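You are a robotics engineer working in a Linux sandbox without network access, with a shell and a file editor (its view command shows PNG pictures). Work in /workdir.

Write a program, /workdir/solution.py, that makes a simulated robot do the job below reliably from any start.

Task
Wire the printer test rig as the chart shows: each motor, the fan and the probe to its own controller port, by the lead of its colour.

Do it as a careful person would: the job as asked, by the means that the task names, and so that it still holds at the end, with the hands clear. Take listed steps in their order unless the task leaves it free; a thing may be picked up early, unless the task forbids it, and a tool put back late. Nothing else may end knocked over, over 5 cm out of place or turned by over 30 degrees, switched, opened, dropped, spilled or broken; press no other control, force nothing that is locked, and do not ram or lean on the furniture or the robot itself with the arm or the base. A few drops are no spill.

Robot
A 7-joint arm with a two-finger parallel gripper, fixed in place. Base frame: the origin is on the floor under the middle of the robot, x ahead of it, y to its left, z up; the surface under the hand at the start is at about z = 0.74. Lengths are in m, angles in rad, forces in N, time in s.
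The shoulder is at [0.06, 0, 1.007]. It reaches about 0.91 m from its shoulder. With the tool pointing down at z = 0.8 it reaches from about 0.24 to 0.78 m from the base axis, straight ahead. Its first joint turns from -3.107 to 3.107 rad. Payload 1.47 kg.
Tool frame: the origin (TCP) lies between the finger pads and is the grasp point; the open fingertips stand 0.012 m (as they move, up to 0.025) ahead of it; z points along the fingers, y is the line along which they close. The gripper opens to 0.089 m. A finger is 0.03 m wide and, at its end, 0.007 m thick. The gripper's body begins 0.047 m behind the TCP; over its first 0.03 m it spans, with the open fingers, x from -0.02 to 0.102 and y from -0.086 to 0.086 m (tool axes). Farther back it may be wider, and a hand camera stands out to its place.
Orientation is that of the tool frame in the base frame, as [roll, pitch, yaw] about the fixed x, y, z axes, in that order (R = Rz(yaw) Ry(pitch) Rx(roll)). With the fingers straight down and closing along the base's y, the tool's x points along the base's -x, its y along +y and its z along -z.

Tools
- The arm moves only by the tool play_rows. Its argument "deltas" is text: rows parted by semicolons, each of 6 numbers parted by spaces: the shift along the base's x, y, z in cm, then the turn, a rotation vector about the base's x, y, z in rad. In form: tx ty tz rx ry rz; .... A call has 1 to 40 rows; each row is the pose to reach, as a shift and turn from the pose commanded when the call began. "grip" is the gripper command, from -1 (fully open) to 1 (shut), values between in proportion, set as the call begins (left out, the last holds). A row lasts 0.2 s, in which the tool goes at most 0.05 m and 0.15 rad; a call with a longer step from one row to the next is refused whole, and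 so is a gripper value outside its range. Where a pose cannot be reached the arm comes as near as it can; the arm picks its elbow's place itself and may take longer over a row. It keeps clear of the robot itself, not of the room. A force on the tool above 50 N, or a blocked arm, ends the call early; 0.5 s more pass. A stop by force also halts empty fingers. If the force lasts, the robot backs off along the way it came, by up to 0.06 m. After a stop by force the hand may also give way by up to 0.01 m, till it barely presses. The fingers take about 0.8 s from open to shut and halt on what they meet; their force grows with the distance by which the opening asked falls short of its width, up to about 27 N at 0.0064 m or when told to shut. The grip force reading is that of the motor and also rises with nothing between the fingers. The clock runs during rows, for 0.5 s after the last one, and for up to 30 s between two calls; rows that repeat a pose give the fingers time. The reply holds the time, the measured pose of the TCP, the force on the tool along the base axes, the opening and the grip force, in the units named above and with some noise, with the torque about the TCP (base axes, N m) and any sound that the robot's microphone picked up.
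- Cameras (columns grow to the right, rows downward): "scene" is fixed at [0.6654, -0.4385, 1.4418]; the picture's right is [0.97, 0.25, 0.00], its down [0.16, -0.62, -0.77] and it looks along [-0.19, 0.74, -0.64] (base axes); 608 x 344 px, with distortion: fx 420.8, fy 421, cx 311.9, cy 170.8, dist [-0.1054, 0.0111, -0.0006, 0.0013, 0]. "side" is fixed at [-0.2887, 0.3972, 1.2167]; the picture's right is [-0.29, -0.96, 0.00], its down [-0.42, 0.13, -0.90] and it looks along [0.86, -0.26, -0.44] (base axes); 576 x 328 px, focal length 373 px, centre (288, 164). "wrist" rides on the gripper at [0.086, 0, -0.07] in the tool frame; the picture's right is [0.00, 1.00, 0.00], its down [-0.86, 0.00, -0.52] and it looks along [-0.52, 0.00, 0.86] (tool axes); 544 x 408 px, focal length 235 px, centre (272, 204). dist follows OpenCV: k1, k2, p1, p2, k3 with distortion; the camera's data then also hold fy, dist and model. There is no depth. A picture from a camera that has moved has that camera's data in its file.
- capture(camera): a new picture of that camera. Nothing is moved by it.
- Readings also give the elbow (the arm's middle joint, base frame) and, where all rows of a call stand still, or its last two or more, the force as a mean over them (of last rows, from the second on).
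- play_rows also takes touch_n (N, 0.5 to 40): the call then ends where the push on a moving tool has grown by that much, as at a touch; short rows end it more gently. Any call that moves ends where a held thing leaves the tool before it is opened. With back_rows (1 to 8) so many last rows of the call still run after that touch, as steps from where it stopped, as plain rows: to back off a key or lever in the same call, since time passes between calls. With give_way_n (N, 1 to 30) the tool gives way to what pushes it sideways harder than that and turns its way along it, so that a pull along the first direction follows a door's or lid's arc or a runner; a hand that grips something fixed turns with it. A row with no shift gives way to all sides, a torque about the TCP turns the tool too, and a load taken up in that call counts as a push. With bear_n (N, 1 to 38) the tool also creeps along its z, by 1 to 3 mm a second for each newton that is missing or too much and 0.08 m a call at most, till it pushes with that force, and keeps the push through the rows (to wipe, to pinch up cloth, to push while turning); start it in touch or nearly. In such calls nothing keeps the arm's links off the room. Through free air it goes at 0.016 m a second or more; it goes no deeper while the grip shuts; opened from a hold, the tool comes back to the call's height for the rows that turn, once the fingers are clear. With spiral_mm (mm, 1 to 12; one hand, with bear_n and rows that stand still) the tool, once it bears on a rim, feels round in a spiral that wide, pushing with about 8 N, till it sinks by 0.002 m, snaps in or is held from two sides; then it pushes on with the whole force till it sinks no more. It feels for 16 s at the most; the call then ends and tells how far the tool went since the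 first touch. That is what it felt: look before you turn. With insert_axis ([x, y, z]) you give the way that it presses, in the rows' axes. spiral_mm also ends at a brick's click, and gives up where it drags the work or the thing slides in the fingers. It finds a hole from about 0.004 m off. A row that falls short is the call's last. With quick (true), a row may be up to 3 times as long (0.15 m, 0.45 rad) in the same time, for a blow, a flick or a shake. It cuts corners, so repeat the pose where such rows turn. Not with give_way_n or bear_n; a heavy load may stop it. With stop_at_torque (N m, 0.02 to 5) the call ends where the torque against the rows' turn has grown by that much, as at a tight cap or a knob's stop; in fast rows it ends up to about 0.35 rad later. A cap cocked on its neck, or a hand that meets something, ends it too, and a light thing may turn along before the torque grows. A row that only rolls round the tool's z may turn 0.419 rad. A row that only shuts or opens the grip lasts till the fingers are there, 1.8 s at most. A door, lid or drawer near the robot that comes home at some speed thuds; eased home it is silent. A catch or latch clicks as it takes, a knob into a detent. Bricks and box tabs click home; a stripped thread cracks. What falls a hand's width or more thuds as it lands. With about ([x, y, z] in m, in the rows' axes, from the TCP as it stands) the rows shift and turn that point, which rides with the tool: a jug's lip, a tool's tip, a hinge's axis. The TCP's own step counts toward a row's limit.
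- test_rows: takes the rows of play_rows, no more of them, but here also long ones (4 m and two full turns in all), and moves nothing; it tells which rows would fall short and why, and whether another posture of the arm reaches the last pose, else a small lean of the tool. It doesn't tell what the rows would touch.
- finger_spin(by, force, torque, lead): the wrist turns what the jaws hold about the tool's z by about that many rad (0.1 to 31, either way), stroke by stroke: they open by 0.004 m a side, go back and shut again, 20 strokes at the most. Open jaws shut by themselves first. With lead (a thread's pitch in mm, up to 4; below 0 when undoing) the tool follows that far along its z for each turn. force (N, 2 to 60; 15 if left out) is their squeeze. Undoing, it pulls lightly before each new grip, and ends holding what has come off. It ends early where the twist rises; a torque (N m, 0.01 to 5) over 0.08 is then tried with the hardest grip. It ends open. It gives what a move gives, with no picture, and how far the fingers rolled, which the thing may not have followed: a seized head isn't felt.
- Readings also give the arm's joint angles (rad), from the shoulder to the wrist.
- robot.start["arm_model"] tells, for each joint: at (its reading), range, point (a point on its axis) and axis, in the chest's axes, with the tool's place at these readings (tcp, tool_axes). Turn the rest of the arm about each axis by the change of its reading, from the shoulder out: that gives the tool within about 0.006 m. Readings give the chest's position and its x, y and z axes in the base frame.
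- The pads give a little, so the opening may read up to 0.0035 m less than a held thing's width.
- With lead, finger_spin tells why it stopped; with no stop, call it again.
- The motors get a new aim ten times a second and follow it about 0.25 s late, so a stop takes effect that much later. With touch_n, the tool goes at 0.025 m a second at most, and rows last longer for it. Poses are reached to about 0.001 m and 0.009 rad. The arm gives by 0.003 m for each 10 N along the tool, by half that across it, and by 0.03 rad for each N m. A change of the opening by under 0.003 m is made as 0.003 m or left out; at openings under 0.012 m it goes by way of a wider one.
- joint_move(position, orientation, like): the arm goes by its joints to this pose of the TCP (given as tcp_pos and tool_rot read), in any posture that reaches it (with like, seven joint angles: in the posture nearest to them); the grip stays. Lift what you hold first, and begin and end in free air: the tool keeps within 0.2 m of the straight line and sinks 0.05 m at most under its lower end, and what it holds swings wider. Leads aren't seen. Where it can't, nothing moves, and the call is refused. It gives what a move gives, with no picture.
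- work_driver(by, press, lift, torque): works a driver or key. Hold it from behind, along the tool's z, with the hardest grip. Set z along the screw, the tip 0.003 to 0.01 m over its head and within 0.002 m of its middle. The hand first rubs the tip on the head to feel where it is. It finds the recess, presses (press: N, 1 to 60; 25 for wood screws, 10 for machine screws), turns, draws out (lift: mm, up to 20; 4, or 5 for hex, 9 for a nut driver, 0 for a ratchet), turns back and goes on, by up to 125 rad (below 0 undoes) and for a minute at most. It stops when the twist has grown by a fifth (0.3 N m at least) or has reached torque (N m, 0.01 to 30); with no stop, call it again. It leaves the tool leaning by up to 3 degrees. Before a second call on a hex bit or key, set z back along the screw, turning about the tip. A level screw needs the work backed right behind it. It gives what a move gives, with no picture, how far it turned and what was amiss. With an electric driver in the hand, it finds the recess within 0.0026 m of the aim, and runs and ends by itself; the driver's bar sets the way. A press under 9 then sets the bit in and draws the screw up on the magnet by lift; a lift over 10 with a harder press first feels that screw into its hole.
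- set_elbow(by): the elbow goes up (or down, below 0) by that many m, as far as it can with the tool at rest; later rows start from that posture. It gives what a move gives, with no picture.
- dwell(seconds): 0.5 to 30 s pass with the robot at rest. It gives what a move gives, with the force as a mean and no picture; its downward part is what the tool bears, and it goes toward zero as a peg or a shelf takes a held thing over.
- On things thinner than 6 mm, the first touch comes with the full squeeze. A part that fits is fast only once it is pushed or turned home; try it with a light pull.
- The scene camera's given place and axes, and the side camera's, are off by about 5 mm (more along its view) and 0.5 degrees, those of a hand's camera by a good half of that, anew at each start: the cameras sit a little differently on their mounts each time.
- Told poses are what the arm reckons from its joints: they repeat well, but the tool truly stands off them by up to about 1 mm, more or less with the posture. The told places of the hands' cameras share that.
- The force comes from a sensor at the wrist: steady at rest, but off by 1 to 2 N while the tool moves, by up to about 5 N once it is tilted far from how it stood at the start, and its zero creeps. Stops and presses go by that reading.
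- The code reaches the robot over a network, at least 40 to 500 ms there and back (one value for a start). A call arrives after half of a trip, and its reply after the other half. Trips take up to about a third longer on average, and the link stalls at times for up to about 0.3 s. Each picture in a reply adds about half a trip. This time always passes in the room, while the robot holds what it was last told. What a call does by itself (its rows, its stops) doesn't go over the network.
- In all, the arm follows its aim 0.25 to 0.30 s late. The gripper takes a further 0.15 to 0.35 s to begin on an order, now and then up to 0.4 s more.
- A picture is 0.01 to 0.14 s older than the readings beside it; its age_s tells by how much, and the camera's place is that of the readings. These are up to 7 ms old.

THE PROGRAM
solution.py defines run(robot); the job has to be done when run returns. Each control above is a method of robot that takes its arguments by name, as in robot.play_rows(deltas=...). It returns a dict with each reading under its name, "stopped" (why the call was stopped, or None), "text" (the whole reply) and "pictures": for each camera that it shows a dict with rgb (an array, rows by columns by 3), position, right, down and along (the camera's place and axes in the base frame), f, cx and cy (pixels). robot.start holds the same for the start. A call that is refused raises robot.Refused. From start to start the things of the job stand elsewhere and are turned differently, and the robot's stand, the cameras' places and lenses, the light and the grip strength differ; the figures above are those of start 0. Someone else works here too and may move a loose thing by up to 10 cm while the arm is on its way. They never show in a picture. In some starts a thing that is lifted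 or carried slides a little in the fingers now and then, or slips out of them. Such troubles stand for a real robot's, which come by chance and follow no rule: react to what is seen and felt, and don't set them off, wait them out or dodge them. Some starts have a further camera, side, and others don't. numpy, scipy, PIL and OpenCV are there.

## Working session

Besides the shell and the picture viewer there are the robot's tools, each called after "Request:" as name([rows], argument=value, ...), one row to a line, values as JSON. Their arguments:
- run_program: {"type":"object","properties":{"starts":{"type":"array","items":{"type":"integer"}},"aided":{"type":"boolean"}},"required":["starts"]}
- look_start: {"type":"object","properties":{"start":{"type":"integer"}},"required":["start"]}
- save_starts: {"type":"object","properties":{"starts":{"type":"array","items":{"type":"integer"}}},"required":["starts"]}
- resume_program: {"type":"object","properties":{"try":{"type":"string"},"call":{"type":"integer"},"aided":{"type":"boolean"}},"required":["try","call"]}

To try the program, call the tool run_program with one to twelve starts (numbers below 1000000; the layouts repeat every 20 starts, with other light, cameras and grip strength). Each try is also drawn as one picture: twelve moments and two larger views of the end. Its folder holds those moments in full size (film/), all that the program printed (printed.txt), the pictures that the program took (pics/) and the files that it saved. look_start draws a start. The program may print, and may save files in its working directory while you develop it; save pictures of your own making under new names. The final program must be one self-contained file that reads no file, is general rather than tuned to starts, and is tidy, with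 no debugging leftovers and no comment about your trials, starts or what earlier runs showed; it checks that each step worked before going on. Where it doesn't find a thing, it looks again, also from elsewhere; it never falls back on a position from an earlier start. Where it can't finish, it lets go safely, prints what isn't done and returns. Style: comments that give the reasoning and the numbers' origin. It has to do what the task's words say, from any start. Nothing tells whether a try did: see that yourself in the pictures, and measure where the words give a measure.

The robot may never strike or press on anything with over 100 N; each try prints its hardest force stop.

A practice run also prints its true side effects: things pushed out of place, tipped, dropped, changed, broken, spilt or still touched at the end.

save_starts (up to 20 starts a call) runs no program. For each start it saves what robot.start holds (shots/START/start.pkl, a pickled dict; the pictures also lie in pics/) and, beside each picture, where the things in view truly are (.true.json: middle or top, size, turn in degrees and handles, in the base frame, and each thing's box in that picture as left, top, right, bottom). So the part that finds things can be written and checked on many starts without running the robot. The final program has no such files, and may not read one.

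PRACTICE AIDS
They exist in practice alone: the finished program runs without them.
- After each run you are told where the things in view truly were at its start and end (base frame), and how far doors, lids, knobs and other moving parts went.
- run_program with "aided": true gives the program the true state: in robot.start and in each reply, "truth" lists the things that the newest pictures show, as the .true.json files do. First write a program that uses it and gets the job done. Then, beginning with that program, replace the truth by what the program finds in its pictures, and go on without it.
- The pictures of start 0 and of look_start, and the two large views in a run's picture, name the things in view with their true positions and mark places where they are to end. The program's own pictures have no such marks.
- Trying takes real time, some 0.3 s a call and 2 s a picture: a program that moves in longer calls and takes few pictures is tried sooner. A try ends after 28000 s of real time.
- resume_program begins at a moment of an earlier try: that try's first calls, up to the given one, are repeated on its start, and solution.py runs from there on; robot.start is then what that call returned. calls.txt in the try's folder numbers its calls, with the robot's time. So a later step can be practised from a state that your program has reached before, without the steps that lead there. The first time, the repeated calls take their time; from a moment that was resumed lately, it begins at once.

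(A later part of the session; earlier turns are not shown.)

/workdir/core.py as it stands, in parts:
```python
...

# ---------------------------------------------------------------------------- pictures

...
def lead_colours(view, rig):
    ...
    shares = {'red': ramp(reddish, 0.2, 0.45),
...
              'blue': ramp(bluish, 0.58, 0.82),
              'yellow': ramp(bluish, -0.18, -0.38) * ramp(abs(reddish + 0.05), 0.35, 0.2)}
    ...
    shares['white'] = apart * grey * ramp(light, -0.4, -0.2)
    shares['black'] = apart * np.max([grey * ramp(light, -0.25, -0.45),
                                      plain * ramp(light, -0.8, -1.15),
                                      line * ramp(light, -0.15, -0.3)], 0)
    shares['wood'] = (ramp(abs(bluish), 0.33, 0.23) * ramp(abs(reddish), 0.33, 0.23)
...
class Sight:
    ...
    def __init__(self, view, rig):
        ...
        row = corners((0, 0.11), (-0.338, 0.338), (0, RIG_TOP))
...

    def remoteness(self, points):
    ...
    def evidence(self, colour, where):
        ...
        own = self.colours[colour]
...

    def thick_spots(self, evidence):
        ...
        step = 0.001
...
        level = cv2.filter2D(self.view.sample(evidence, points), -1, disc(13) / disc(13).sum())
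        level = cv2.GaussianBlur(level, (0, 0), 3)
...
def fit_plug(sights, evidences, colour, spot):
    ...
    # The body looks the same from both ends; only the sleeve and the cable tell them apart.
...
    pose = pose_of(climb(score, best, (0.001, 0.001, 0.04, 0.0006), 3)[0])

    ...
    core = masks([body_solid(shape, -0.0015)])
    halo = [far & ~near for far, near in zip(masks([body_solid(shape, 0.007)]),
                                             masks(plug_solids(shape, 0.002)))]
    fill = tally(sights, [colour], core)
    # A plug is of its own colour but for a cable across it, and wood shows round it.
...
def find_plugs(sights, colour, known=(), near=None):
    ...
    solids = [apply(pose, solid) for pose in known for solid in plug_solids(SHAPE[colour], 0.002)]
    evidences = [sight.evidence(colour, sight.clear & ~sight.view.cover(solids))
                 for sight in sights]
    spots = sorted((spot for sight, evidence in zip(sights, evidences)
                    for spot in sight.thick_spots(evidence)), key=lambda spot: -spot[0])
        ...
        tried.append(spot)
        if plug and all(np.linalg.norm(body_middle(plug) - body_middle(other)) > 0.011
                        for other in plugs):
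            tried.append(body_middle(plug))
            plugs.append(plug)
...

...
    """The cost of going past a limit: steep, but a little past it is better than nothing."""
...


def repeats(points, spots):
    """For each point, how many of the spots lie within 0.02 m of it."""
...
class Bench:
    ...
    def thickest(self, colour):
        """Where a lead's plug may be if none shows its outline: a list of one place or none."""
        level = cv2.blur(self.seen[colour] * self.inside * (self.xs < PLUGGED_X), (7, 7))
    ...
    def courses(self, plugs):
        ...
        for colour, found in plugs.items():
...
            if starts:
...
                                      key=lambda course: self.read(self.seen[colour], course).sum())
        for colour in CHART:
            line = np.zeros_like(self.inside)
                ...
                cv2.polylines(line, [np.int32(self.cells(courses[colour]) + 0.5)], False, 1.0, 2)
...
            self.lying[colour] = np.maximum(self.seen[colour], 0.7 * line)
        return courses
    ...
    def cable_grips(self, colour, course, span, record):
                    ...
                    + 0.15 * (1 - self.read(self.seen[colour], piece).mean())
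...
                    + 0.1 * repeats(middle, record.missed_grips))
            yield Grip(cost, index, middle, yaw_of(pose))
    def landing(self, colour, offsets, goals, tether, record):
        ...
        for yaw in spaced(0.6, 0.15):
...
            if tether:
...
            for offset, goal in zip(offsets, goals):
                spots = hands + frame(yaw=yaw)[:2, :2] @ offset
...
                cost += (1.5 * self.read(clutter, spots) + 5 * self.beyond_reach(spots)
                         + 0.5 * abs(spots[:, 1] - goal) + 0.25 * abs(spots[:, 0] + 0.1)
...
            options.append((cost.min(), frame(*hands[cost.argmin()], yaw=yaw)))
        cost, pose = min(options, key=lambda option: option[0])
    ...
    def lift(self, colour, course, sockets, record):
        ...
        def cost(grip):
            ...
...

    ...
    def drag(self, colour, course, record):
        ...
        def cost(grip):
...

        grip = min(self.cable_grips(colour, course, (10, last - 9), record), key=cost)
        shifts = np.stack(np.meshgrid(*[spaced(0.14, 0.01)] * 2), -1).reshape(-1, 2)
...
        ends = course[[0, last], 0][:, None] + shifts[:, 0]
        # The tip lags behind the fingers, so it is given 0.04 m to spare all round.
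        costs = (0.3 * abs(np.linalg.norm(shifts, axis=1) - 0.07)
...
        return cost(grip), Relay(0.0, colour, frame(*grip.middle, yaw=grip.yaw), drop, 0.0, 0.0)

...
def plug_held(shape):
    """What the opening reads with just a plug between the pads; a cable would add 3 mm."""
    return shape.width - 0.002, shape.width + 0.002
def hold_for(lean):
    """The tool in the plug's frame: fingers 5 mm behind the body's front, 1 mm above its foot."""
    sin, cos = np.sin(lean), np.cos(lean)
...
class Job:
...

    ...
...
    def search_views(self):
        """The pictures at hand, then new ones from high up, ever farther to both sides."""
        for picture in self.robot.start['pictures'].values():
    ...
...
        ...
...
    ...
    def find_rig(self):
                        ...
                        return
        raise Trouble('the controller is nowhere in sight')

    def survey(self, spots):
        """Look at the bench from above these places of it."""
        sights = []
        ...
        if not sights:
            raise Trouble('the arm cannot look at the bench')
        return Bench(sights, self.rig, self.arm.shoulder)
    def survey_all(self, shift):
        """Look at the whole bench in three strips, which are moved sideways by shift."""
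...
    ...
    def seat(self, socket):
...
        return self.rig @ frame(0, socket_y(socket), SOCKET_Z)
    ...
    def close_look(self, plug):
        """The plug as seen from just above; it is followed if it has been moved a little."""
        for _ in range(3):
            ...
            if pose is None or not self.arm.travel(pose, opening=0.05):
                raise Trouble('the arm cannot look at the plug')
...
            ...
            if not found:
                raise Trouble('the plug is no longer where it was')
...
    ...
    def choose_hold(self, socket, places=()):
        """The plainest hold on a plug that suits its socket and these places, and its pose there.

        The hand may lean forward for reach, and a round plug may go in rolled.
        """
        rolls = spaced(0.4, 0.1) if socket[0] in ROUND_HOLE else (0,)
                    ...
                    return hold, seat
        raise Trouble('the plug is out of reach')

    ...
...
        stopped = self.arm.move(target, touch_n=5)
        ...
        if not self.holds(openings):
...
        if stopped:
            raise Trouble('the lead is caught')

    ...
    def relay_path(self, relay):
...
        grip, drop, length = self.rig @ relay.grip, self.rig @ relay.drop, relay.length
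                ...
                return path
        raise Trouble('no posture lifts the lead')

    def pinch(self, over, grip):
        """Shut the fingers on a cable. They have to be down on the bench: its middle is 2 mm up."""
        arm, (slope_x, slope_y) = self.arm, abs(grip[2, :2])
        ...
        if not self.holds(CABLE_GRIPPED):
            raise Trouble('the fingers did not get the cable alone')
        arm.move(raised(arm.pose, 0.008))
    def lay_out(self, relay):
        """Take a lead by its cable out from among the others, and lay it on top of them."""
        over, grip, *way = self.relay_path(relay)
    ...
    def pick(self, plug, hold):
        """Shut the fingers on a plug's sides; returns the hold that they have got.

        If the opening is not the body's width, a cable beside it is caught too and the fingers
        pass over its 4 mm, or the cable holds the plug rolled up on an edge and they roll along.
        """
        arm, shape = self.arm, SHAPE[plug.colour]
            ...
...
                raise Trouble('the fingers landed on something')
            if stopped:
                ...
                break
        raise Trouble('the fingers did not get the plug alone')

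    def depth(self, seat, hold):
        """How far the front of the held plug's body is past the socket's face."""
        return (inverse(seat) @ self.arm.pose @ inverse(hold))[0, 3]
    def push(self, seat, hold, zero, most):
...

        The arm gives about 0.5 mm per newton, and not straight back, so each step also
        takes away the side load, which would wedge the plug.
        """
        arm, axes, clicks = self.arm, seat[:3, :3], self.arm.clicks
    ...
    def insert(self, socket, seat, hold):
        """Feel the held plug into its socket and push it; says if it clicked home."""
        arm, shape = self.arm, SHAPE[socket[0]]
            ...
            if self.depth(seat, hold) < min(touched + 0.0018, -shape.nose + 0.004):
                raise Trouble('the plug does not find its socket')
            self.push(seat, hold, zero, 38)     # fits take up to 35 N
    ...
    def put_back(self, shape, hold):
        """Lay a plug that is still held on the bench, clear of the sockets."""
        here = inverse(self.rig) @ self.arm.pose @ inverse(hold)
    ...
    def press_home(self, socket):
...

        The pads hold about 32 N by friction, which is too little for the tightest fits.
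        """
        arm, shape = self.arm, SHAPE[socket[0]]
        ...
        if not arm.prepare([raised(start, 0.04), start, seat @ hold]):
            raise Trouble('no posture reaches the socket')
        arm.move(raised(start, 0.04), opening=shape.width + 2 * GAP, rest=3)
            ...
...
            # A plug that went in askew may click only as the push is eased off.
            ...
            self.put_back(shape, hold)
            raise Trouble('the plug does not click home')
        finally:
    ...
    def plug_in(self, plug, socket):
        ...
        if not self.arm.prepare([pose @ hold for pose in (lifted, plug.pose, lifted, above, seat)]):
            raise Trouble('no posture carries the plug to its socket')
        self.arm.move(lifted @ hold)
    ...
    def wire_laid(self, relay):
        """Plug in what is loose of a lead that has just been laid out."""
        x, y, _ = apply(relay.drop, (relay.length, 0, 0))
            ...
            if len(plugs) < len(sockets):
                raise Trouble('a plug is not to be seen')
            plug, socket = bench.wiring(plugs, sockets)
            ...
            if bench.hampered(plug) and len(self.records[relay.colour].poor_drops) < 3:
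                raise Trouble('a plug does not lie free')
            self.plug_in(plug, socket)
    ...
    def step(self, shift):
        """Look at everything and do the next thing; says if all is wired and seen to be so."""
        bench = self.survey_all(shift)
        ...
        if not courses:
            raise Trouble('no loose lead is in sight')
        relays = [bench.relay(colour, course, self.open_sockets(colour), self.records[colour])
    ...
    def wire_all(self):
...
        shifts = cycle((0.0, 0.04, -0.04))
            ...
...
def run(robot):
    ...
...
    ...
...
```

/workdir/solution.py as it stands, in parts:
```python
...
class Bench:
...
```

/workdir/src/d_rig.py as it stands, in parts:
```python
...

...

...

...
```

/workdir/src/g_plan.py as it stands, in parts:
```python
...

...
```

```bash
cd /workdir && cat > src/g_job.py <<'EOF'


# ---------------------------------------------------------------------------- the job

CARRY_Z = 0.05          # a carried plug's middle above the bench: it clears the plugged-in ones
MOST_STEPS = 40         # a step lays out one lead; six are needed if nothing goes amiss
# What the opening reads with one 4 mm cable between the pads, which give; two read more.
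CABLE_GRIPPED, CABLE_HELD = (0.001, 0.005), (0.0003, 0.005)
# Points on the hand's hull: the fingertips, the knuckles of the nearly shut gripper, the camera.
HAND_POINTS = np.vstack([
    corners((-FINGER_HALF, FINGER_HALF), (-0.018, 0.018), (TIP_Z,)),
    corners((-0.022, 0.022), np.linspace(-0.068, 0.068, 9), (-0.045,)),
    corners(np.linspace(0.03, 0.104, 5), np.linspace(-0.048, 0.048, 7), (-0.045,))])


def plug_held(shape):
    """What the opening reads with just a plug between the pads; a cable would add 3 mm."""
    return shape.width - 0.002, shape.width + 0.002


def hold_for(lean):
    """The tool in the plug's frame: fingers 5 mm behind the body's front, 1 mm above its foot."""
    sin, cos = np.sin(lean), np.cos(lean)
    return frame(-0.005 - TIP_Z * sin - FINGER_HALF * cos, 0,
                 -0.005 + TIP_Z * cos + FINGER_HALF * sin) @ hand(lean)


class Job:
    """The arm, where the rig stands, and what has been done so far."""

    def __init__(self, robot):
        self.robot = robot
        self.arm = Arm(robot)
        self.mount = inverse(self.arm.pose) @ View(robot.start['pictures']['wrist']).told
        self.rig, self.fix = None, np.eye(4)
        self.entered = {}       # socket that a plug was put to -> whether it clicked there
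        self.wired = set()      # sockets whose plug has clicked, and nothing speaks against it
        self.records = {colour: Record() for colour in CHART}

    # ------------------------------------------------------------------------ looking

    def look(self):
        picture = self.robot.capture(camera='wrist')['pictures']['wrist']
        return View(picture, self.fix, self.mount, self.arm.opening)

    def views_from(self, poses):
        """The views from those of the tool's poses that the arm can reach."""
        return [self.look() for pose in poses if self.arm.travel(self.arm.reaching(pose))]

    def search_views(self):
        """The pictures at hand, then new ones from high up, ever farther to both sides."""
        for picture in self.robot.start['pictures'].values():
            yield View(picture)
        x, y = self.robot.start['tcp_pos'][:2]
        for swing in (0.0, 0.6, -0.6, 1.2, -1.2):
            bearing = frame(z=BENCH_Z + 0.35, yaw=np.arctan2(y, x) + swing)
            yield from self.views_from([bearing @ frame(0.45) @ hand()])

    def measure_rig(self, guess):
        """Fit the rig and the camera's mounting to close-ups of the sockets and labels."""
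        self.arm.park_spot = apply(guess, (-0.2, 0, 0))
        views = self.views_from([guess @ frame(-0.09, 0, 0.15) @ hand()])
        rig, fix = adjust(views, guess, np.eye(4), margins=(0.012, 0.005))
        # Turned and leaning views tell the camera's error from the rig's.
        spots = ((-0.05, 0, 0.095, 0.5, 0), (-0.06, 0.235, 0.095, 0, 0.35),
                 (-0.06, 0.19, 0.11, 0, 0), (-0.06, 0, 0.095, 0, 0.45),
                 (-0.05, 0, 0.095, -0.5, 0), (-0.06, -0.19, 0.11, 0, 0),
                 (-0.06, -0.235, 0.095, 0, 0.35))
        views += self.views_from([rig @ frame(*spot) @ hand(lean) for *spot, lean in spots])
        self.rig, self.fix = adjust(views, rig, fix, margins=(0.006, 0.003))

    def find_rig(self):
        # The chart stands 0.29 m high; the hand stays above that till the rig is confirmed.
        rise = max(0, BENCH_Z + 0.34 - self.arm.pose[2, 3])
        self.arm.move(raised(self.arm.pose, rise), opening=FULL_OPEN)
        for view in self.search_views():
            score, guess = spot_controller(view)
            if score > 0.6:
                for nearer in self.views_from([guess @ frame(-0.16, 0, 0.34) @ hand()]):
                    score, guess = spot_controller(nearer)
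                    if score > 0.7:
                        self.measure_rig(guess)
                        return
        raise Trouble('the controller is nowhere in sight')

    def survey(self, spots):
        """Look at the bench from above these places of it."""
        sights = []
        for x, y in spots:
            # Tipped back by 0.22 rad the camera sees 0.28 m of bench, past the open fingers.
            poses = [self.rig @ frame(x - 0.04 * k, y * (1 - 0.6 * k), 0.2) @ hand(-0.22)
                     for k in np.linspace(0, 1, 11)]
            pose = next((pose for pose in poses if self.arm.slack(pose) > 0.012), poses[-1])
            if self.arm.travel(pose, opening=FULL_OPEN):
                sights.append(Sight(self.look(), self.rig))
        if not sights:
            raise Trouble('the arm cannot look at the bench')
        return Bench(sights, self.rig, self.arm.shoulder)

    def survey_all(self, shift):
        """Look at the whole bench in three strips, which are moved sideways by shift."""
        side = np.copysign(0.25, apply(inverse(self.rig), self.arm.pose[:3, 3])[1])
        spots = ((-0.09, side), (-0.25, side), (-0.25, 0),
                 (-0.09, 0), (-0.09, -side), (-0.25, -side))
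        return self.survey([(x, y + shift) for x, y in spots])

    def seat(self, socket):
        """The pose of a plug that is home in this socket."""
        return self.rig @ frame(0, socket_y(socket), SOCKET_Z)

    def open_sockets(self, colour):
        return [socket for socket in SOCKETS if socket[0] == colour and socket not in self.wired]

    def loose_plugs(self, sights, colour, near=None):
        seats = [self.seat(socket) for socket in self.wired if socket[0] == colour]
        return find_plugs(sights, colour, seats, near)[:2 - len(seats)]

    def close_look(self, plug):
        """The plug as seen from just above; it is followed if it has been moved a little."""
        for _ in range(3):
            poses = (self.arm.reaching(raised(plug.pose, up) @ hand()) for up in (0.075, 0.115))
            pose = next(filter(self.clear_of_rig, poses), None)
            if pose is None or not self.arm.travel(pose, opening=0.05):
                raise Trouble('the arm cannot look at the plug')
            last, middle = plug, body_middle(plug)
            found = self.loose_plugs([Sight(self.look(), self.rig)], plug.colour, middle)
            if not found:
                raise Trouble('the plug is no longer where it was')
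            plug = min(found, key=lambda other: np.linalg.norm(body_middle(other) - middle))
            if np.linalg.norm(plug.pose[:3, 3] - last.pose[:3, 3]) < 0.008:
                break
        return plug

    # ------------------------------------------------------------------------ holding

    def clear_of_rig(self, pose):
        points = apply(inverse(self.rig) @ pose, HAND_POINTS)
        return not any(((points > solid.min(0)) & (points < solid.max(0))).all(1).any()
                       for solid in rig_solids())

    def choose_hold(self, socket, places=()):
        """The plainest hold on a plug that suits its socket and these places, and its pose there.

        The hand may lean forward for reach, and a round plug may go in rolled.
        """
        rolls = spaced(0.4, 0.1) if socket[0] in ROUND_HOLE else (0,)
        options = sorted(((lean, roll) for lean in np.arange(0, 0.53, 0.04) for roll in rolls),
                         key=lambda option: option[0] + 0.6 * abs(option[1]))
        for margin in (0.02, 0.006):
            for lean, roll in options:
                hold, seat = hold_for(lean), self.seat(socket) @ frame(roll=roll)
                poses = [place @ hold for place in (*places, seat @ frame(0.003))]
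                if all(self.arm.slack(pose) > margin and self.clear_of_rig(pose) for pose in poses):
                    return hold, seat
        raise Trouble('the plug is out of reach')

    def holds(self, openings):
        return openings[0] < self.arm.opening < openings[1]

    def carry(self, colour, target, openings):
        """Move a held lead, but never tug: a seated plug may let go at 5 N."""
        stopped = self.arm.move(target, touch_n=5)
        if stopped:
            # If the lead's other end is wired it has felt the pull, and is to be pressed again.
            self.wired = {socket for socket in self.wired if socket[0] != colour}
        if not self.holds(openings):
            raise Trouble('the lead has slipped out of the fingers')
        if stopped:
            raise Trouble('the lead is caught')

    def let_go(self, opening):
        self.arm.grip(opening)
        self.arm.move(raised(self.arm.pose, 0.05))

    # ------------------------------------------------------------------------ laying a lead out

    def relay_path(self, relay):
        """The hand's poses: over the cable, on it, lifted clear, and down a quarter circle."""
        grip, drop, length = self.rig @ relay.grip, self.rig @ relay.drop, relay.length
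        spots = [raised(grip, 0.03), grip]
        if length:
            top = length + HEADROOM
            # The lead is lifted well inside the bench's edge, in case it slips.
            inward = frame(max(EDGE_X + 0.09 - relay.grip[0, 3], 0), 0, top)
            spots += [self.rig @ inward @ relay.grip, drop @ frame(length, 0, top)]
            spots += [drop @ frame(length * (1 - np.sin(angle)), 0, 0.01 + length * np.cos(angle))
                      for angle in (0.3, 0.8, 1.2, np.pi / 2)]
        else:
            spots += [raised(grip, 0.015), raised(drop, 0.015)]
        paths = [[self.arm.reaching(spot @ frame(z=TIP_Z, yaw=relay.turn + flip) @ hand())
                  for spot in spots] for flip in (0, np.pi)]
        for path in sorted(paths, key=self.arm.winding):
            if all(map(self.clear_of_rig, path)) and self.arm.prepare(path):
                return path
        raise Trouble('no posture lifts the lead')

    def pinch(self, over, grip):
        """Shut the fingers on a cable. They have to be down on the bench: its middle is 2 mm up."""
        arm, (slope_x, slope_y) = self.arm, abs(grip[2, :2])
        for opening in (0.018, 0.032):
            arm.move(over, opening=opening, rest=3)
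            # The aim is under the bench's level, for a bend that droops beyond its edge.
            arm.move(raised(grip, -0.007), touch_n=3)
            lowest_corner = slope_x * FINGER_HALF + slope_y * (opening / 2 + FINGER_THICK)
            # Any higher, a finger stands on the cable, and wider fingers may pass it.
            if arm.pose[2, 3] - grip[2, 3] < lowest_corner + 0.0024:
                break
        # The arm's give keeps the fingers down as they shut, all the more if they are tipped.
        # At the bench's edge they stay just clear instead, or the outer one would hook on.
        at_edge = apply(inverse(self.rig), grip[:3, 3])[0] < EDGE_X + 0.01
        sink = -0.0005 if at_edge else 0.001 + min(slope_y * opening / 2, 0.003)
        arm.nudge(np.array([0, 0, -sink]))
        arm.grip(0)
        if not self.holds(CABLE_GRIPPED):
            raise Trouble('the fingers did not get the cable alone')
        arm.move(raised(arm.pose, 0.008))

    def lay_out(self, relay):
        """Take a lead by its cable out from among the others, and lay it on top of them."""
        over, grip, *way = self.relay_path(relay)
        self.arm.move(raised(over, 0.04), opening=0.018)
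        try:
            self.pinch(over, grip)
            for pose in way:
                self.carry(relay.colour, pose, CABLE_HELD)
        except Trouble:
            if self.holds(CABLE_HELD):
                self.arm.move(over, touch_n=8)
            raise
        finally:
            self.let_go(0.022)

    # ------------------------------------------------------------------------ plugging in

    def pick(self, plug, hold):
        """Shut the fingers on a plug's sides; returns the hold that they have got.

        If the opening is not the body's width, a cable beside it is caught too and the fingers
        pass over its 4 mm, or the cable holds the plug rolled up on an edge and they roll along.
        """
        arm, shape = self.arm, SHAPE[plug.colour]
        for roll, rise in ((0, 0), (0, 0.0045), (0.5, 0.004), (-0.5, 0.004)):
            # On an edge the body's middle is 3.5 mm higher than when it lies flat.
            grasp = raised(plug.pose, 0.007 * abs(roll)) @ frame(roll=roll) @ raised(hold, rise)
            opening = shape.width + 2 * GAP + 0.004 * abs(roll)
            if rise:
                arm.grip(opening)
                arm.move(arm.pose @ frame(z=-0.025))
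            arm.move(grasp @ frame(z=-0.025), opening=opening, rest=2)
            stopped = arm.move(grasp, touch_n=4)
            # More than 7 mm short, the pads would get only the top third of the body.
            if rise + (inverse(arm.pose) @ grasp)[2, 3] > 0.007:
                raise Trouble('the fingers landed on something')
            if stopped:
                arm.move(raised(arm.pose, 0.001))
            arm.grip(0)
            if self.holds(plug_held(shape)):
                return raised(hold, rise + (inverse(arm.pose) @ grasp)[2, 3])
            if arm.opening < 0.008:     # no plug at all between the pads
                break
        raise Trouble('the fingers did not get the plug alone')

    def depth(self, seat, hold):
        """How far the front of the held plug's body is past the socket's face."""
        return (inverse(seat) @ self.arm.pose @ inverse(hold))[0, 3]

    def push(self, seat, hold, zero, most):
        """Push along the socket's axis in small steps, till a click or a force of most; ease off.

        The arm gives about 0.5 mm per newton, and not straight back, so each step also
        takes away the side load, which would wedge the plug.
        """
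        arm, axes, clicks = self.arm, seat[:3, :3], self.arm.clicks
        for _ in range(20):
            along, *across = axes.T @ (arm.force - zero)
            # 3 mm past its seat the plug is sliding in the fingers.
            if arm.clicks > clicks or -along > most or self.depth(seat, hold) > 0.003:
                break
            # The steps shrink as the force nears the 50 N at which the arm stops.
            stride = np.clip((44 + along) / 6000, 0.0015, 0.003)
            if arm.nudge(axes @ np.r_[stride, np.multiply(across, 0.0002)]):
                break
        for _ in range(4):
            if np.linalg.norm(arm.force - zero) < 4:
                break
            arm.nudge(0.0003 * (arm.force - zero))

    def insert(self, socket, seat, hold):
        """Feel the held plug into its socket and push it; says if it clicked home."""
        arm, shape = self.arm, SHAPE[socket[0]]
        before = seat @ frame(-shape.nose - 0.007) @ hold
        self.carry(socket[0], before, plug_held(shape))
        arm.settle(before)
        zero, clicks = arm.force, arm.clicks
        arm.move(seat @ frame(-shape.nose + 0.005) @ hold, touch_n=3)
        touched = self.depth(seat, hold)
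        self.entered[socket] = False
        arm.move(arm.pose, rest=2, bear_n=12, spiral_mm=4, insert_axis=seat[:3, 0].tolist())
        if arm.clicks == clicks:
            # The spiral counts a hole as found once the tool has sunk by about 2 mm.
            if self.depth(seat, hold) < min(touched + 0.0018, -shape.nose + 0.004):
                raise Trouble('the plug does not find its socket')
            self.push(seat, hold, zero, 38)     # fits take up to 35 N
        return arm.clicks > clicks

    def put_back(self, shape, hold):
        """Lay a plug that is still held on the bench, clear of the sockets."""
        here = inverse(self.rig) @ self.arm.pose @ inverse(hold)
        x, y = here[:2, 3]
        self.arm.move(self.rig @ frame(min(-shape.nose - 0.012 - x, 0)) @ here @ hold, touch_n=35)
        lying = frame(min(x, -0.06), y, shape.height / 2 + 0.0005, yaw_of(here))
        self.arm.move(self.rig @ lying @ hold, touch_n=4)

    def press_home(self, socket):
        """Press on the back of a plug that may not be home; if that fails, take it out again.

        The pads hold about 32 N by friction, which is too little for the tightest fits.
        """
        arm, shape = self.arm, SHAPE[socket[0]]
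        hold, seat = self.choose_hold(socket)
        behind = frame(0.005 - shape.length) @ hold
        start = seat @ frame(-shape.nose) @ behind
        if not arm.prepare([raised(start, 0.04), start, seat @ hold]):
            raise Trouble('no posture reaches the socket')
        arm.move(raised(start, 0.04), opening=shape.width + 2 * GAP, rest=3)
        clicked_before = self.entered.pop(socket)
        try:
            arm.move(start, touch_n=4)
            arm.grip(0.008)     # just wider than the sleeve
            zero, clicks = arm.force, arm.clicks
            if not arm.move(seat @ frame(0.005) @ behind, touch_n=3):
                raise Trouble('the plug has fallen out of its socket')
            # A plug that went in askew may click only as the push is eased off.
            for _ in range(2):
                self.push(seat, behind, zero, 43)
                # One that has stayed home since it clicked just stands firm.
                if arm.clicks > clicks or (clicked_before and self.depth(seat, behind) > -0.003):
                    self.note_click(socket)
                    return
            arm.grip(shape.width + 2 * GAP)
            arm.move(seat @ frame(-0.003) @ hold, touch_n=6)
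            arm.grip(0)
            self.put_back(shape, hold)
            raise Trouble('the plug does not click home')
        finally:
            self.let_go(shape.width + 2 * GAP)

    def note_click(self, socket):
        self.entered[socket] = True
        self.wired.add(socket)

    def plug_in(self, plug, socket):
        plug, shape = self.close_look(plug), SHAPE[plug.colour]
        # The plug is first drawn back, out from under any cable that lies over its nose.
        drawn = plug.pose @ frame(-shape.nose - 0.004, 0, 0.005)
        lifted = raised(drawn, CARRY_Z - shape.height / 2 - 0.005)
        hold, seat = self.choose_hold(socket, (plug.pose, lifted))
        above = raised(seat @ frame(-shape.nose - 0.014), CARRY_Z - SOCKET_Z)
        if not self.arm.prepare([pose @ hold for pose in (lifted, plug.pose, lifted, above, seat)]):
            raise Trouble('no posture carries the plug to its socket')
        self.arm.move(lifted @ hold)
        try:
            hold = self.pick(plug, hold)
            for pose in (drawn, lifted, above):
                self.carry(plug.colour, pose @ hold, plug_held(shape))
            clicked = self.insert(socket, seat, hold)
        except Trouble:
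            if self.holds(plug_held(shape)):
                self.put_back(shape, hold)
            raise
        finally:
            self.let_go(shape.width + 2 * GAP)
        if clicked:
            self.note_click(socket)
        else:
            self.press_home(socket)

    # ------------------------------------------------------------------------ the whole

    def wire_laid(self, relay):
        """Plug in what is loose of a lead that has just been laid out."""
        x, y, _ = apply(relay.drop, (relay.length, 0, 0))
        while self.open_sockets(relay.colour):
            bench, sockets = self.survey([(min(x, -0.09), y)]), self.open_sockets(relay.colour)
            plugs = self.loose_plugs(bench.sights, relay.colour)
            if len(plugs) < len(sockets):
                raise Trouble('a plug is not to be seen')
            plug, socket = bench.wiring(plugs, sockets)
            # If laying it out anew has not helped three times, the fingers may as well try.
            if bench.hampered(plug) and len(self.records[relay.colour].poor_drops) < 3:
                raise Trouble('a plug does not lie free')
            self.plug_in(plug, socket)

    def work_on(self, relay):
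        record = self.records[relay.colour]
        try:
            self.lay_out(relay)
        except Trouble:
            record.missed_grips.append(relay.grip[:2, 3])
            raise
        if not relay.length:
            record.drags += 1
            return
        try:
            self.wire_laid(relay)
        except Trouble:
            record.poor_drops.append(relay.drop[:2, 3])
            raise

    def step(self, shift):
        """Look at everything and do the next thing; says if all is wired and seen to be so."""
        bench = self.survey_all(shift)
        # A plug in its socket fills 0.8 or more of the place, an empty socket 0.1 or less.
        filled = {socket for socket in self.entered
                  if seat_fill(bench.sights, socket[0], self.seat(socket)) > 0.4}
        self.wired &= filled
        if len(self.wired) == len(SOCKETS):
            return True
        if filled - self.wired:
            self.press_home(min(filled - self.wired))
            return False
        courses = bench.courses({colour: self.loose_plugs(bench.sights, colour)
                                 for colour in CHART if self.open_sockets(colour)})
        if not courses:
            raise Trouble('no loose lead is in sight')
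        relays = [bench.relay(colour, course, self.open_sockets(colour), self.records[colour])
                  for colour, course in courses.items()]
        self.work_on(min(relays, key=lambda relay: relay.cost))
        return False

    def wire_all(self):
        """Go on step by step. Every step ends with the fingers open and lifted, come what may."""
        shifts = cycle((0.0, 0.04, -0.04))
        shift = next(shifts)
        for _ in range(MOST_STEPS):
            try:
                if self.rig is None:
                    self.find_rig()
                if self.step(shift):
                    return
            except (Trouble, self.robot.Refused) as trouble:
                print('Looking again: %s.' % trouble)
                shift = next(shifts)    # what was misjudged may look clearer from elsewhere


def run(robot):
    job = Job(robot)
    job.wire_all()
    job.let_go(FULL_OPEN)
    missing = [socket for socket in SOCKETS if socket not in job.wired]
    for colour, end in missing:
        print('Not done: the %s lead is not in the %s %s.' % (colour, CHART[colour][0], end))
    if not missing:
        print('All six leads are wired: twelve plugs clicked home and are seen in their sockets.')
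EOF
python3 - <<'EOF'
import re
p='/workdir/src/d_rig.py'; s=open(p).read()
a=s.index('def adjust(')
s=s[:a]+'''def adjust(views, rig, fix, margins):
    """Fit the rig's pose and the wrist camera's true mounting to the marks in all views.

    The marks are sought within each of the margins in turn, round where the last fit puts them.
    """
    def misses(x, sightings):
        errors = []
        for view, points, pixels in sightings:
            view.fix = frame(*x[4:])
            errors.append((view.project(apply(frame(*x[:4]), points)) - pixels).ravel())
        # What is told (bench height, mounting to 3 mm and 0.3 degrees) holds the rest in place.
        return np.concatenate(errors + [[(x[2] - BENCH_Z) / 0.005], x[4:7] / 0.003, x[7:] / 0.005])

    for margin in margins:
        sightings = []
        for view in views:
            view.fix = fix
            found = find_marks(view, rig, margin)
            if found:
                sightings.append((view, np.array([mark.pose[:3, 3] for mark, _ in found]),
                                  np.array([pixel for _, pixel in found])))
        if sum(len(pixels) for _, _, pixels in sightings) < 5:
            raise Trouble('too few labels of the rig are in sight')
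        start = np.r_[rig[:3, 3], yaw_of(rig), fix[:3, 3],
                      Rotation.from_matrix(fix[:3, :3]).as_euler('xyz')[::-1]]
        x = least_squares(misses, start, args=(sightings,), loss='soft_l1', f_scale=0.5,
                          x_scale=0.001).x
        rig, fix = frame(*x[:4]), frame(*x[4:])
    return rig, fix


'''
open(p,'w').write(s)

p='/workdir/src/g_plan.py'; s=open(p).read()
s=s.replace('''PLUGGED_X = -0.045              # plugged-in plugs and their sleeves stand out to here
''','''PLUGGED_X = -0.045              # plugged-in plugs and their sleeves stand out to here
HEADROOM = 0.07                 # lifted this much more than its length, a lead hangs free
''')
old=s[s.index("        def cost(grip):\n            # A lead keeps its shape."):s.index("    def drag(")]
new='''        def tether(grip):
            """The wired end's socket, and the cable left to it when 0.09 m have gone into bends."""
            return (0, sum(CHART[colour][1:]) - goals[0]), STRIDE * (last - grip.index) - 0.09

        def cost(grip):
            plain = grip.cost + 12 * self.beyond_reach(grip.middle)
            if whole:
                # A lead keeps its shape. Held anywhere but at the tip of its U it lands twisted.
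                skew = abs(np.cos(grip.yaw - facing(grip)))
                return plain + STRIDE * abs(grip.index - last / 2) + 0.7 * max(skew - 0.4, 0)
            # A loose end is taken 0.07 m from its plug's front, and must not come taut as it rises.
            anchor, cable = tether(grip)
            span = np.hypot(np.linalg.norm(grip.middle - anchor), STRIDE * grip.index + HEADROOM)
            return plain + STRIDE * abs(grip.index - 12) + 5 * max(span - cable - 0.04, 0)

        stretch = (22, last - 21) if whole else (10, 30)
        grip = min(self.cable_grips(colour, course, stretch, record), key=cost)
        pose = frame(*grip.middle, yaw=facing(grip))
        if whole:
            # Laid down, the U is 0.1 m wide, and its bend takes up 33 mm of each strand.
            side = np.copysign(0.05, (ends[0] - ends[1]) @ pose[:2, 1])
            offsets = sorted([(STRIDE * grip.index - 0.046, side),
                              (STRIDE * (last - grip.index) - 0.046, -side)],
                             key=lambda offset: offset[1])
        else:
            offsets = [(STRIDE * grip.index - 0.018, 0.0)]
        more, drop = self.landing(colour, offsets, goals, None if whole else tether(grip), record)
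        length = max(offset[0] for offset in offsets) + 0.035
        return cost(grip), Relay(more, colour, pose, drop, grip.yaw - facing(grip), length)

'''
s=s.replace(old,new)
s=s.replace("np.linalg.norm(hands - (0, tether[0]), axis=1)","np.linalg.norm(hands - tether[0], axis=1)")
s=s.replace("tether is None or a wired socket's y and the cable left to it.","tether is None or a wired socket's place and the cable left to it.")
open(p,'w').write(s)
EOF
sh build.sh; awk 'length>100{print FILENAME": "FNR": "length}' src/[a-g]_*.py | grep -v job0
```

```text
src/e_leads.py: 38: 106
src/e_leads.py: 46: 105
src/f_find.py: 21: 102
src/f_find.py: 31: 101
src/f_find.py: 36: 101
src/f_find.py: 77: 108
src/f_find.py: 85: 114
src/f_find.py: 99: 101
src/f_find.py: 110: 107
src/g_plan.py: 75: 101
src/g_plan.py: 110: 116
src/g_plan.py: 112: 108
src/g_plan.py: 117: 102
src/g_plan.py: 130: 101
src/g_plan.py: 166: 108
src/g_plan.py: 173: 111
src/g_plan.py: 225: 109
src/g_plan.py: 233: 106
src/g_plan.py: 237: 105
```

```bash
cd /workdir && python3 - <<'EOF'
def sub(p, pairs):
    s=open(p).read()
    for a,b in pairs:
        assert s.count(a)==1,(p,a,s.count(a))
        s=s.replace(a,b)
    open(p,'w').write(s)
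sub('src/e_leads.py',[
("""              'green': ramp(reddish + 0.5 * np.maximum(bluish, 0), -0.17, -0.42) * ramp(bluish, 0.5, 0.3),
""","""              'green': (ramp(reddish + 0.5 * np.maximum(bluish, 0), -0.17, -0.42)
                        * ramp(bluish, 0.5, 0.3)),
"""),
("""    shares['black'] = apart * np.max([grey * ramp(light, -0.25, -0.45), plain * ramp(light, -0.8, -1.15),
""","""    shares['black'] = apart * np.max([grey * ramp(light, -0.25, -0.45),
                                      plain * ramp(light, -0.8, -1.15),
"""),
])
sub('src/f_find.py',[
("""        self.clear = self.open & ~view.cover([apply(rig, solid) for solid in rig_solids() + [row]], 1)
""","""        rig_mask = view.cover([apply(rig, solid) for solid in rig_solids() + [row]], grow=1)
        self.clear = ~view.gripper_mask() & ~rig_mask
"""),
("        self.open = ~view.gripper_mask()\n",""),
("""        return ((own - np.maximum(self.colours['wood'], 0.2) * (1 - own)) * where).astype(np.float32)
""","""        return np.float32((own - np.maximum(self.colours['wood'], 0.2) * (1 - own)) * where)
"""),
("""        points = grid(raised(self.rig, 0.006) @ frame(-0.16), spaced(0.17, step), spaced(0.42, step))
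""","""        points = grid(self.rig @ frame(-0.16, 0, 0.006), spaced(0.17, step), spaced(0.42, step))
"""),
("""    best, _ = max((climb(score, best + (0, 0, flip, 0), (0.002, 0.002, 0.08, 0), 2) for flip in (0, np.pi)),
                  key=lambda fit: fit[1])
""","""    fits = [climb(score, best + (0, 0, flip, 0), (0.002, 0.002, 0.08, 0), 2) for flip in (0, np.pi)]
    best, _ = max(fits, key=lambda fit: fit[1])
"""),
("""    halo = [far & ~near for far, near in zip(masks([body_solid(shape, 0.007)]), masks(plug_solids(shape, 0.002)))]
""","""    halo = [far & ~near for far, near in zip(masks([body_solid(shape, 0.007)]),
                                             masks(plug_solids(shape, 0.002)))]
"""),
("""    evidences = [sight.evidence(colour, sight.clear & ~sight.view.cover(solids)) for sight in sights]
""","""    evidences = [sight.evidence(colour, sight.clear & ~sight.view.cover(solids))
                 for sight in sights]
"""),
("""        if plug and all(np.linalg.norm(body_middle(plug) - body_middle(other)) > 0.011 for other in plugs):
""","""        if plug and all(np.linalg.norm(body_middle(plug) - body_middle(other)) > 0.011
                        for other in plugs):
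"""),
])
sub('src/g_plan.py',[
("""        \"\"\"Where a lead's plug may be if none shows its outline: a list of one place or none.\"\"\"""","""        \"\"\"Where a lead's plug may be if none shows its outline: a list of one place or none.\"\"\""""),
("""            traces = [self.trace(colour, *start) for start in list(map(self.place, found)) or self.thickest(colour)]
            if traces:
                courses[colour] = max(traces, key=lambda course: self.read(self.seen[colour], course).sum())
""","""            starts = [self.place(plug) for plug in found] or self.thickest(colour)
            if starts:
                courses[colour] = max((self.trace(colour, *start) for start in starts),
                                      key=lambda course: self.read(self.seen[colour], course).sum())
"""),
("""            self.seen[colour] = self.seen[colour] * np.maximum(self.inside, cv2.dilate(line, disc(3)))
""","""            self.seen[colour] *= np.maximum(self.inside, cv2.dilate(line, disc(3)))
"""),
("""        \"\"\"Whether a plug lies among the plugged-in ones, or another where the fingers would land.\"\"\"""",
 """        \"\"\"Whether a plug lies among the plugged-in ones, or another is in the fingers' way.\"\"\""""),
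("""            cost = 0.08 * abs(yaw) + 5 * self.beyond_reach(hands) + 0.04 * repeats(hands, record.poor_drops)
""","""            cost = (0.08 * abs(yaw) + 5 * self.beyond_reach(hands)
                    + 0.04 * repeats(hands, record.poor_drops))
"""),
("""                cost += (1.5 * self.read(clutter, spots) + 5 * self.beyond_reach(spots)
                         + 0.5 * abs(spots[:, 1] - goal) + 0.25 * abs(spots[:, 0] + 0.1)
                         + 5 * np.maximum(spots[:, 0] + 0.075, 0) + 5 * np.maximum(abs(spots[:, 1]) - 0.33, 0))
""","""                # Best is 0.1 m before the socket; nearer than 0.075 m a plugged-in one is in the way.
                cost += (1.5 * self.read(clutter, spots) + 5 * self.beyond_reach(spots)
                         + 0.5 * abs(spots[:, 1] - goal) + 0.25 * abs(spots[:, 0] + 0.1)
                         + overstep(spots[:, 0], -0.075) + overstep(abs(spots[:, 1]), 0.33))
"""),
("cost += 5 * np.maximum(np.linalg.norm(hands - tether[0], axis=1) - tether[1], 0)","cost += overstep(np.linalg.norm(hands - tether[0], axis=1), tether[1])"),
("return plain + STRIDE * abs(grip.index - 12) + 5 * max(span - cable - 0.04, 0)","return plain + STRIDE * abs(grip.index - 12) + overstep(span, cable + 0.04)"),
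("+ 10 * max(middle[0] + FINGER_HALF - PLUGGED_X, 0)\n","+ 2 * overstep(middle[0] + FINGER_HALF, PLUGGED_X)\n"),
("""            return grip.cost + 0.4 * STRIDE * abs(grip.index - last / 2) + 2 * self.beyond_reach(grip.middle)
""","""            return (grip.cost + 0.4 * STRIDE * abs(grip.index - last / 2)
                    + 2 * self.beyond_reach(grip.middle))
"""),
("""        ends = course[[0, last], 0][:, None] + shifts[:, 0]
""","""        tips, hands = tip + shifts, grip.middle + shifts
        ends = course[[0, last], 0][:, None] + shifts[:, 0]
"""),
("""                 + 3 * self.read(cv2.blur(self.others(colour), (40, 40)), tip + shifts)
                 + 5 * self.beyond_reach(tip + shifts, 0.04) + 5 * self.beyond_reach(grip.middle + shifts)
                 + 5 * np.maximum(EDGE_X - 0.03 - tip[0] - shifts[:, 0], 0)
                 + 5 * np.maximum(abs(tip[1] + shifts[:, 1]) - 0.34, 0)
                 + 10 * np.maximum(grip.middle[0] + shifts[:, 0] + FINGER_HALF - PLUGGED_X, 0)
                 + 5 * np.maximum(ends.max(0) + 0.02, 0) + 5 * np.maximum(EDGE_X + 0.1 - ends.min(0), 0))
        drop = frame(*(grip.middle + shifts[costs.argmin()]), yaw=grip.yaw)
""","""                 + 3 * self.read(cv2.blur(self.others(colour), (40, 40)), tips)
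                 + 5 * self.beyond_reach(tips, 0.04) + 5 * self.beyond_reach(hands)
                 + overstep(EDGE_X - 0.03, tips[:, 0]) + overstep(abs(tips[:, 1]), 0.34)
                 + 2 * overstep(hands[:, 0] + FINGER_HALF, PLUGGED_X)
                 + overstep(ends.max(0), -0.02) + overstep(EDGE_X + 0.1, ends.min(0)))
        drop = frame(*hands[costs.argmin()], yaw=grip.yaw)
"""),
("""def repeats(points, spots):""","""def overstep(value, limit):
    \"\"\"The cost of going past a limit: steep, but a little past it is better than nothing.\"\"\"
    return 5 * np.maximum(value - limit, 0)


def repeats(points, spots):"""),
])
EOF
sed -n 70,78p src/g_plan.py; mv src/g_job0.py src_v3/g_job0_old.py 2>/dev/null
cat > build.sh <<'EOF'
python3 - <<'PY'
import re
parts=[open('src/%s.py'%n).read().strip('\n') for n in 'a_model b_arm c_view d_rig e_leads f_find g_plan g_job'.split()]
s='\n\n\n'.join(parts)+'\n'
open('core.py','w').write(s)
open('final.py','w').write(s)
open('solution_dev.py','w').write(s+open('src/y_log.py').read()+open('src/z_dev.py').read())
PY
EOF
sh build.sh; awk 'length>100{print FILENAME": "FNR": "$0}' final.py; python3 -m pyflakes final.py 2>&1 | head; python3 -c "import core"; wc final.py
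```

```text
    def read(self, image, points):
        cells = self.cells(points)
        values = cv2.remap(image, cells.reshape(1, -1, 2), None, cv2.INTER_LINEAR)
        return values.reshape(cells.shape[:-1])

    def others(self, colour):
        return np.max([self.lying[other] for other in CHART if other != colour], 0)

    def place(self, plug):
final.py: 787:         return apply(inverse(self.rig), body_middle(plug))[:2], yaw_of(inverse(self.rig) @ plug.pose)
final.py: 885:                 # Best is 0.1 m before the socket; nearer than 0.075 m a plugged-in one is in the way.
python3.13: No module named pyflakes
 1440  8767 70910 final.py
```

```bash
cd /workdir && python3 - <<'EOF'
p='src/g_plan.py'; s=open(p).read()
s=s.replace("""        return apply(inverse(self.rig), body_middle(plug))[:2], yaw_of(inverse(self.rig) @ plug.pose)
""","""        to_rig = inverse(self.rig)
        return apply(to_rig, body_middle(plug))[:2], yaw_of(to_rig @ plug.pose)
""").replace("# Best is 0.1 m before the socket; nearer than 0.075 m a plugged-in one is in the way.","# Best is 0.1 m before the socket; under 0.075 m plugged-in ones are in the way.")
open(p,'w').write(s)
EOF
cat > src/z_dev.py <<'EOF'

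import pickle
np.set_printoptions(precision=3,suppress=True,linewidth=200)
class Counted:
    def __init__(s,r): s.r=r; s.count=0; s.start=r.start; s.Refused=r.Refused; s.heard=set()
    def __getattr__(s,n):
        f=getattr(s.r,n)
        def g(**k):
            s.count+=1; out=f(**k)
            if isinstance(out,dict):
                if 'passed its limit' in str(out.get('stopped')) or 'block' in str(out.get('stopped')): print('  STOP',s.count,out['stopped'][:100])
                h=str(out.get('heard'))
                if h!='None' and ('snap' not in h or h not in s.heard): s.heard.add(h); print('  heard',s.count,h[:120])
            return out
        return g
def wrap_method(cls,name,before=None,after=None):
    f=getattr(cls,name)
    def g(self,*a,**k):
        if before: before(self,*a,**k)
        r=f(self,*a,**k)
        if after: after(self,r,*a,**k)
        return r
    setattr(cls,name,g)
_n=[0]
def _survey(j,b,shift):
    print('SURVEY',_n[0],round(j.arm.state['time']),'call',j.robot.count,' '.join('%s%.1f'%('*'*(s in j.wired),seat_fill(b.sights,s[0],j.seat(s))) for s in SOCKETS)); _n[0]+=1
wrap_method(Job,'survey_all',after=_survey)
wrap_method(Job,'measure_rig',after=lambda j,r,g:(print('rig',j.rig[:3,3],yaw_of(j.rig)),pickle.dump((j.rig,j.fix,j.mount),open('cal.pkl','wb'))))
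wrap_method(Job,'work_on',before=lambda j,r:print('LAY',r.colour,'drag' if not r.length else 'bend' if len(j.open_sockets(r.colour))==2 else 'end',round(np.degrees(r.turn))%180,r.grip[:2,3],round(np.degrees(yaw_of(r.grip))),'->',r.drop[:2,3],round(np.degrees(yaw_of(r.drop))),round(r.length,3),'cost %.2f'%r.cost))
wrap_method(Job,'pinch',after=lambda j,r,o,g:print('  cable',j.arm.opening))
wrap_method(Job,'plug_in',before=lambda j,p,s:print('WIRE',s[1],'call',j.robot.count,apply(inverse(j.rig),body_middle(p))[:2],round(np.degrees(yaw_of(p.pose)))))
wrap_method(Job,'insert',after=lambda j,r,s,seat,hold:print('  insert',r,'%.1f'%(1000*j.depth(seat,hold))))
wrap_method(Job,'push',before=lambda j,seat,hold,z,m:print('  push from %.1f'%(1000*j.depth(seat,hold)),m),after=lambda j,r,seat,hold,z,m:print('  pushed to %.1f'%(1000*j.depth(seat,hold))))
wrap_method(Job,'press_home',before=lambda j,s:print('PRESS',s,j.entered.get(s),'call',j.robot.count))
_run=run
def run(robot):
    try: _run(Counted(robot)); print('DONE')
    except Exception:
        import traceback; print(traceback.format_exc())
EOF
sh build.sh
cat > src/z_exp.py <<'EOF'

def run(robot):
    robot.start['pictures']=robot.capture(camera='wrist')['pictures']
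    j=Job(Counted(robot)); j.rig,j.fix,j.mount=[np.array(x) for x in CAL]
    j.arm.park_spot=apply(j.rig,(-0.2,0,0))
    j.entered={s:True for s in SOCKETS}
    for s in SOCKETS:
        j.arm.move(raised(j.arm.pose,0.03))
        try: j.press_home(s)
        except Trouble as t: print('TROUBLE',t)
    print(len(j.wired)); j.survey_all(0)
EOF
python3 - <<'EOF'
import pickle
c=pickle.load(open('/workdir/runs/014_start55/cal.pkl','rb'))
open('/workdir/solution.py','w').write(open('/workdir/solution_dev.py').read()+'\nCAL=%r\n'%[x.tolist() for x in c]+open('/workdir/src/z_exp.py').read())
EOF
```

```text
(no output)
```

Request:
resume_program(try="014_start55", call=605)

```text
start 55: the program ran to its end; ended at 1441 s after 307 calls; force stops 0; side effects: none; picture: runs/018_start55/film.png
truly, at the start (base frame, m): red lead middle [0.405, 0.296, 0.743]; red plug middle [0.486, 0.391, 0.746], turned -52.0 degrees; red plug middle [0.516, 0.354, 0.746], turned -52.0 degrees; green lead middle [0.315, 0.404, 0.743]; green plug middle [0.386, 0.508, 0.746], turned -45.0 degrees; green plug middle [0.42, 0.474, 0.746], turned -45.0 degrees; blue lead middle [0.534, 0.173, 0.744]; blue plug middle [0.625, 0.259, 0.746], turned -58.0 degrees; blue plug middle [0.65, 0.218, 0.746], turned -58.0 degrees; yellow lead middle [0.494, 0.172, 0.743]; yellow plug middle [0.524, 0.293, 0.746], turned -24.0 degrees; yellow plug middle [0.567, 0.273, 0.746], turned -26.0 degrees; black lead middle [0.536, -0.069, 0.741]; black plug middle [0.607, 0.031, 0.746], turned -47.0 degrees; black plug middle [0.64, -0.004, 0.746], turned -47.0 degrees; white lead middle [0.587, 0.084, 0.743]
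truly, at the end (base frame, m): red lead middle [0.421, 0.363, 0.753]; red plug middle [0.419, 0.519, 0.766], turned -46.0 degrees; red plug middle [0.579, 0.359, 0.766], turned -46.0 degrees; green lead middle [0.458, 0.318, 0.751]; green plug middle [0.473, 0.465, 0.766], turned -44.0 degrees; green plug middle [0.603, 0.335, 0.766], turned -45.0 degrees; blue lead middle [0.492, 0.278, 0.754]; blue plug middle [0.526, 0.412, 0.766], turned -45.0 degrees; blue plug middle [0.626, 0.311, 0.766], turned -47.0 degrees; yellow lead middle [0.621, 0.153, 0.76]; yellow plug middle [0.651, 0.287, 0.766], turned -45.0 degrees; yellow plug middle [0.752, 0.186, 0.766], turned -45.0 degrees; black lead middle [0.658, 0.117, 0.753]; black plug middle [0.674, 0.262, 0.766], turned -44.0 degrees; black plug middle [0.803, 0.132, 0.766], turned -48.0 degrees; white lead middle [0.703, 0.081, 0.752]
```

```bash
cd /workdir; cat runs/018_start55/log.txt | tr '\n' '|' | sed 's/|PRESS/\nPRESS/g' | cut -c1-220
```

```text
PRESS ('red', 'port') True call 1|  push from 1.7 43|  pushed to 1.9
PRESS ('red', 'device') True call 27|  push from 1.1 43|  pushed to 1.4
PRESS ('green', 'port') True call 49|  push from 1.4 43|  pushed to 1.7
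PRESS ('green', 'device') True call 72|  push from 0.2 43|  pushed to 1.6
PRESS ('blue', 'port') True call 95|  push from 1.7 43|  pushed to 1.4
PRESS ('blue', 'device') True call 119|  push from 1.0 43|  pushed to 1.6
PRESS ('yellow', 'port') True call 142|  push from 0.4 43|  pushed to 1.8
PRESS ('yellow', 'device') True call 165|  push from 1.2 43|  pushed to 1.8
PRESS ('black', 'port') True call 189|  push from -0.2 43|  pushed to 0.7
PRESS ('black', 'device') True call 213|  push from 0.8 43|  pushed to 1.2
PRESS ('white', 'port') True call 238|  push from -0.2 43|  pushed to 0.6
PRESS ('white', 'device') True call 261|  push from 1.3 43|  pushed to 9.9|12|SURVEY 0 1441 call 306 *0.9 *0.9 *1.0 *0.9 *0.9 *0.9 *1.0 *1.0 *0.9 *0.8 *1.0 *1.0|
```

```bash
cd /workdir && python3 - <<'EOF'
p='src/g_job.py'; s=open(p).read()
a="""                # One that has stayed home since it clicked just stands firm.
                if arm.clicks > clicks or (clicked_before and self.depth(seat, behind) > -0.003):
"""
b="""                # One that has stayed home just stands firm; unlatched it stands about 5 mm out.
                if arm.clicks > clicks or (clicked_before and self.depth(seat, behind) > -0.0015):
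"""
assert a in s
open(p,'w').write(s.replace(a,b))
EOF
sh build.sh; cat tc.py | head -40; cp final.py solution.py; for k in 014s82:0 014s82:2 014s82:4 014s59:5; do timeout 250 python3 tc.py $k 2>&1 | tail -8; done
```

```text
# tc.py run:idx,... : planner on saved surveys (nothing wired assumed unless seen)
from tb import *
from mos2 import full,R,mosaic2
def show(V,rig):
    S=[Sight(v,rig) for v in V]; b=Bench(S,rig,np.array([0.06,0,1.0]))
    seat=lambda s:rig@frame(0,socket_y(s),SOCKET_Z)
    wired=[s for s in SOCKETS if seat_fill(S,s[0],seat(s))>0.6]
    P={c:find_plugs(S,c,[seat(s) for s in wired if s[0]==c])[:2-sum(s[0]==c for s in wired)] for c in CHART if sum(s[0]==c for s in wired)<2}
    C=b.courses(P); im=paint_bench(b)
    for c,course in C.items():
        r=b.relay(c,course,[s for s in SOCKETS if s[0]==c and s not in wired],Record())
        cv2.polylines(im,[px(b,course)],False,(0,200,200),1)
        cv2.polylines(im,[px(b,apply(r.grip@frame(yaw=r.turn),[(-.015,.016,0),(.015,.016,0),(.015,-.016,0),(-.015,-.016,0)]))],True,COL[c],1)
        if r.length: cv2.polylines(im,[px(b,apply(r.drop,[(r.length-.035,.042,0),(0,.02,0),(0,-.02,0),(r.length-.035,-.042,0)]))],False,COL[c],1)
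        else: cv2.arrowedLine(im,tuple(map(int,px(b,r.grip[:2,3]))),tuple(map(int,px(b,r.drop[:2,3]))),COL[c],2)
        print(c[:3]+('>' if not r.length else ''),'%.2f'%r.cost,end='; ')
    print(); return im
if __name__=='__main__':
    ims=[]
    for a in sys.argv[1:]:
        run,sel=a.split(':'); rig,S=full(R(run))
        for i in sel.split(','): ims.append(show(S[int(i)],rig))
    save('v/a.png',tile(ims,2))
red 0.59; gre 0.49; blu 0.43; yel 0.31; bla> 0.60; whi 0.40; 
red 0.58; gre 0.46; blu 0.44; yel 0.31; bla> 0.64; 
red 0.54; gre 0.46; blu 0.48; yel 0.09; bla> 0.62; 
gre 0.49; blu 0.46; yel 0.00; 
```

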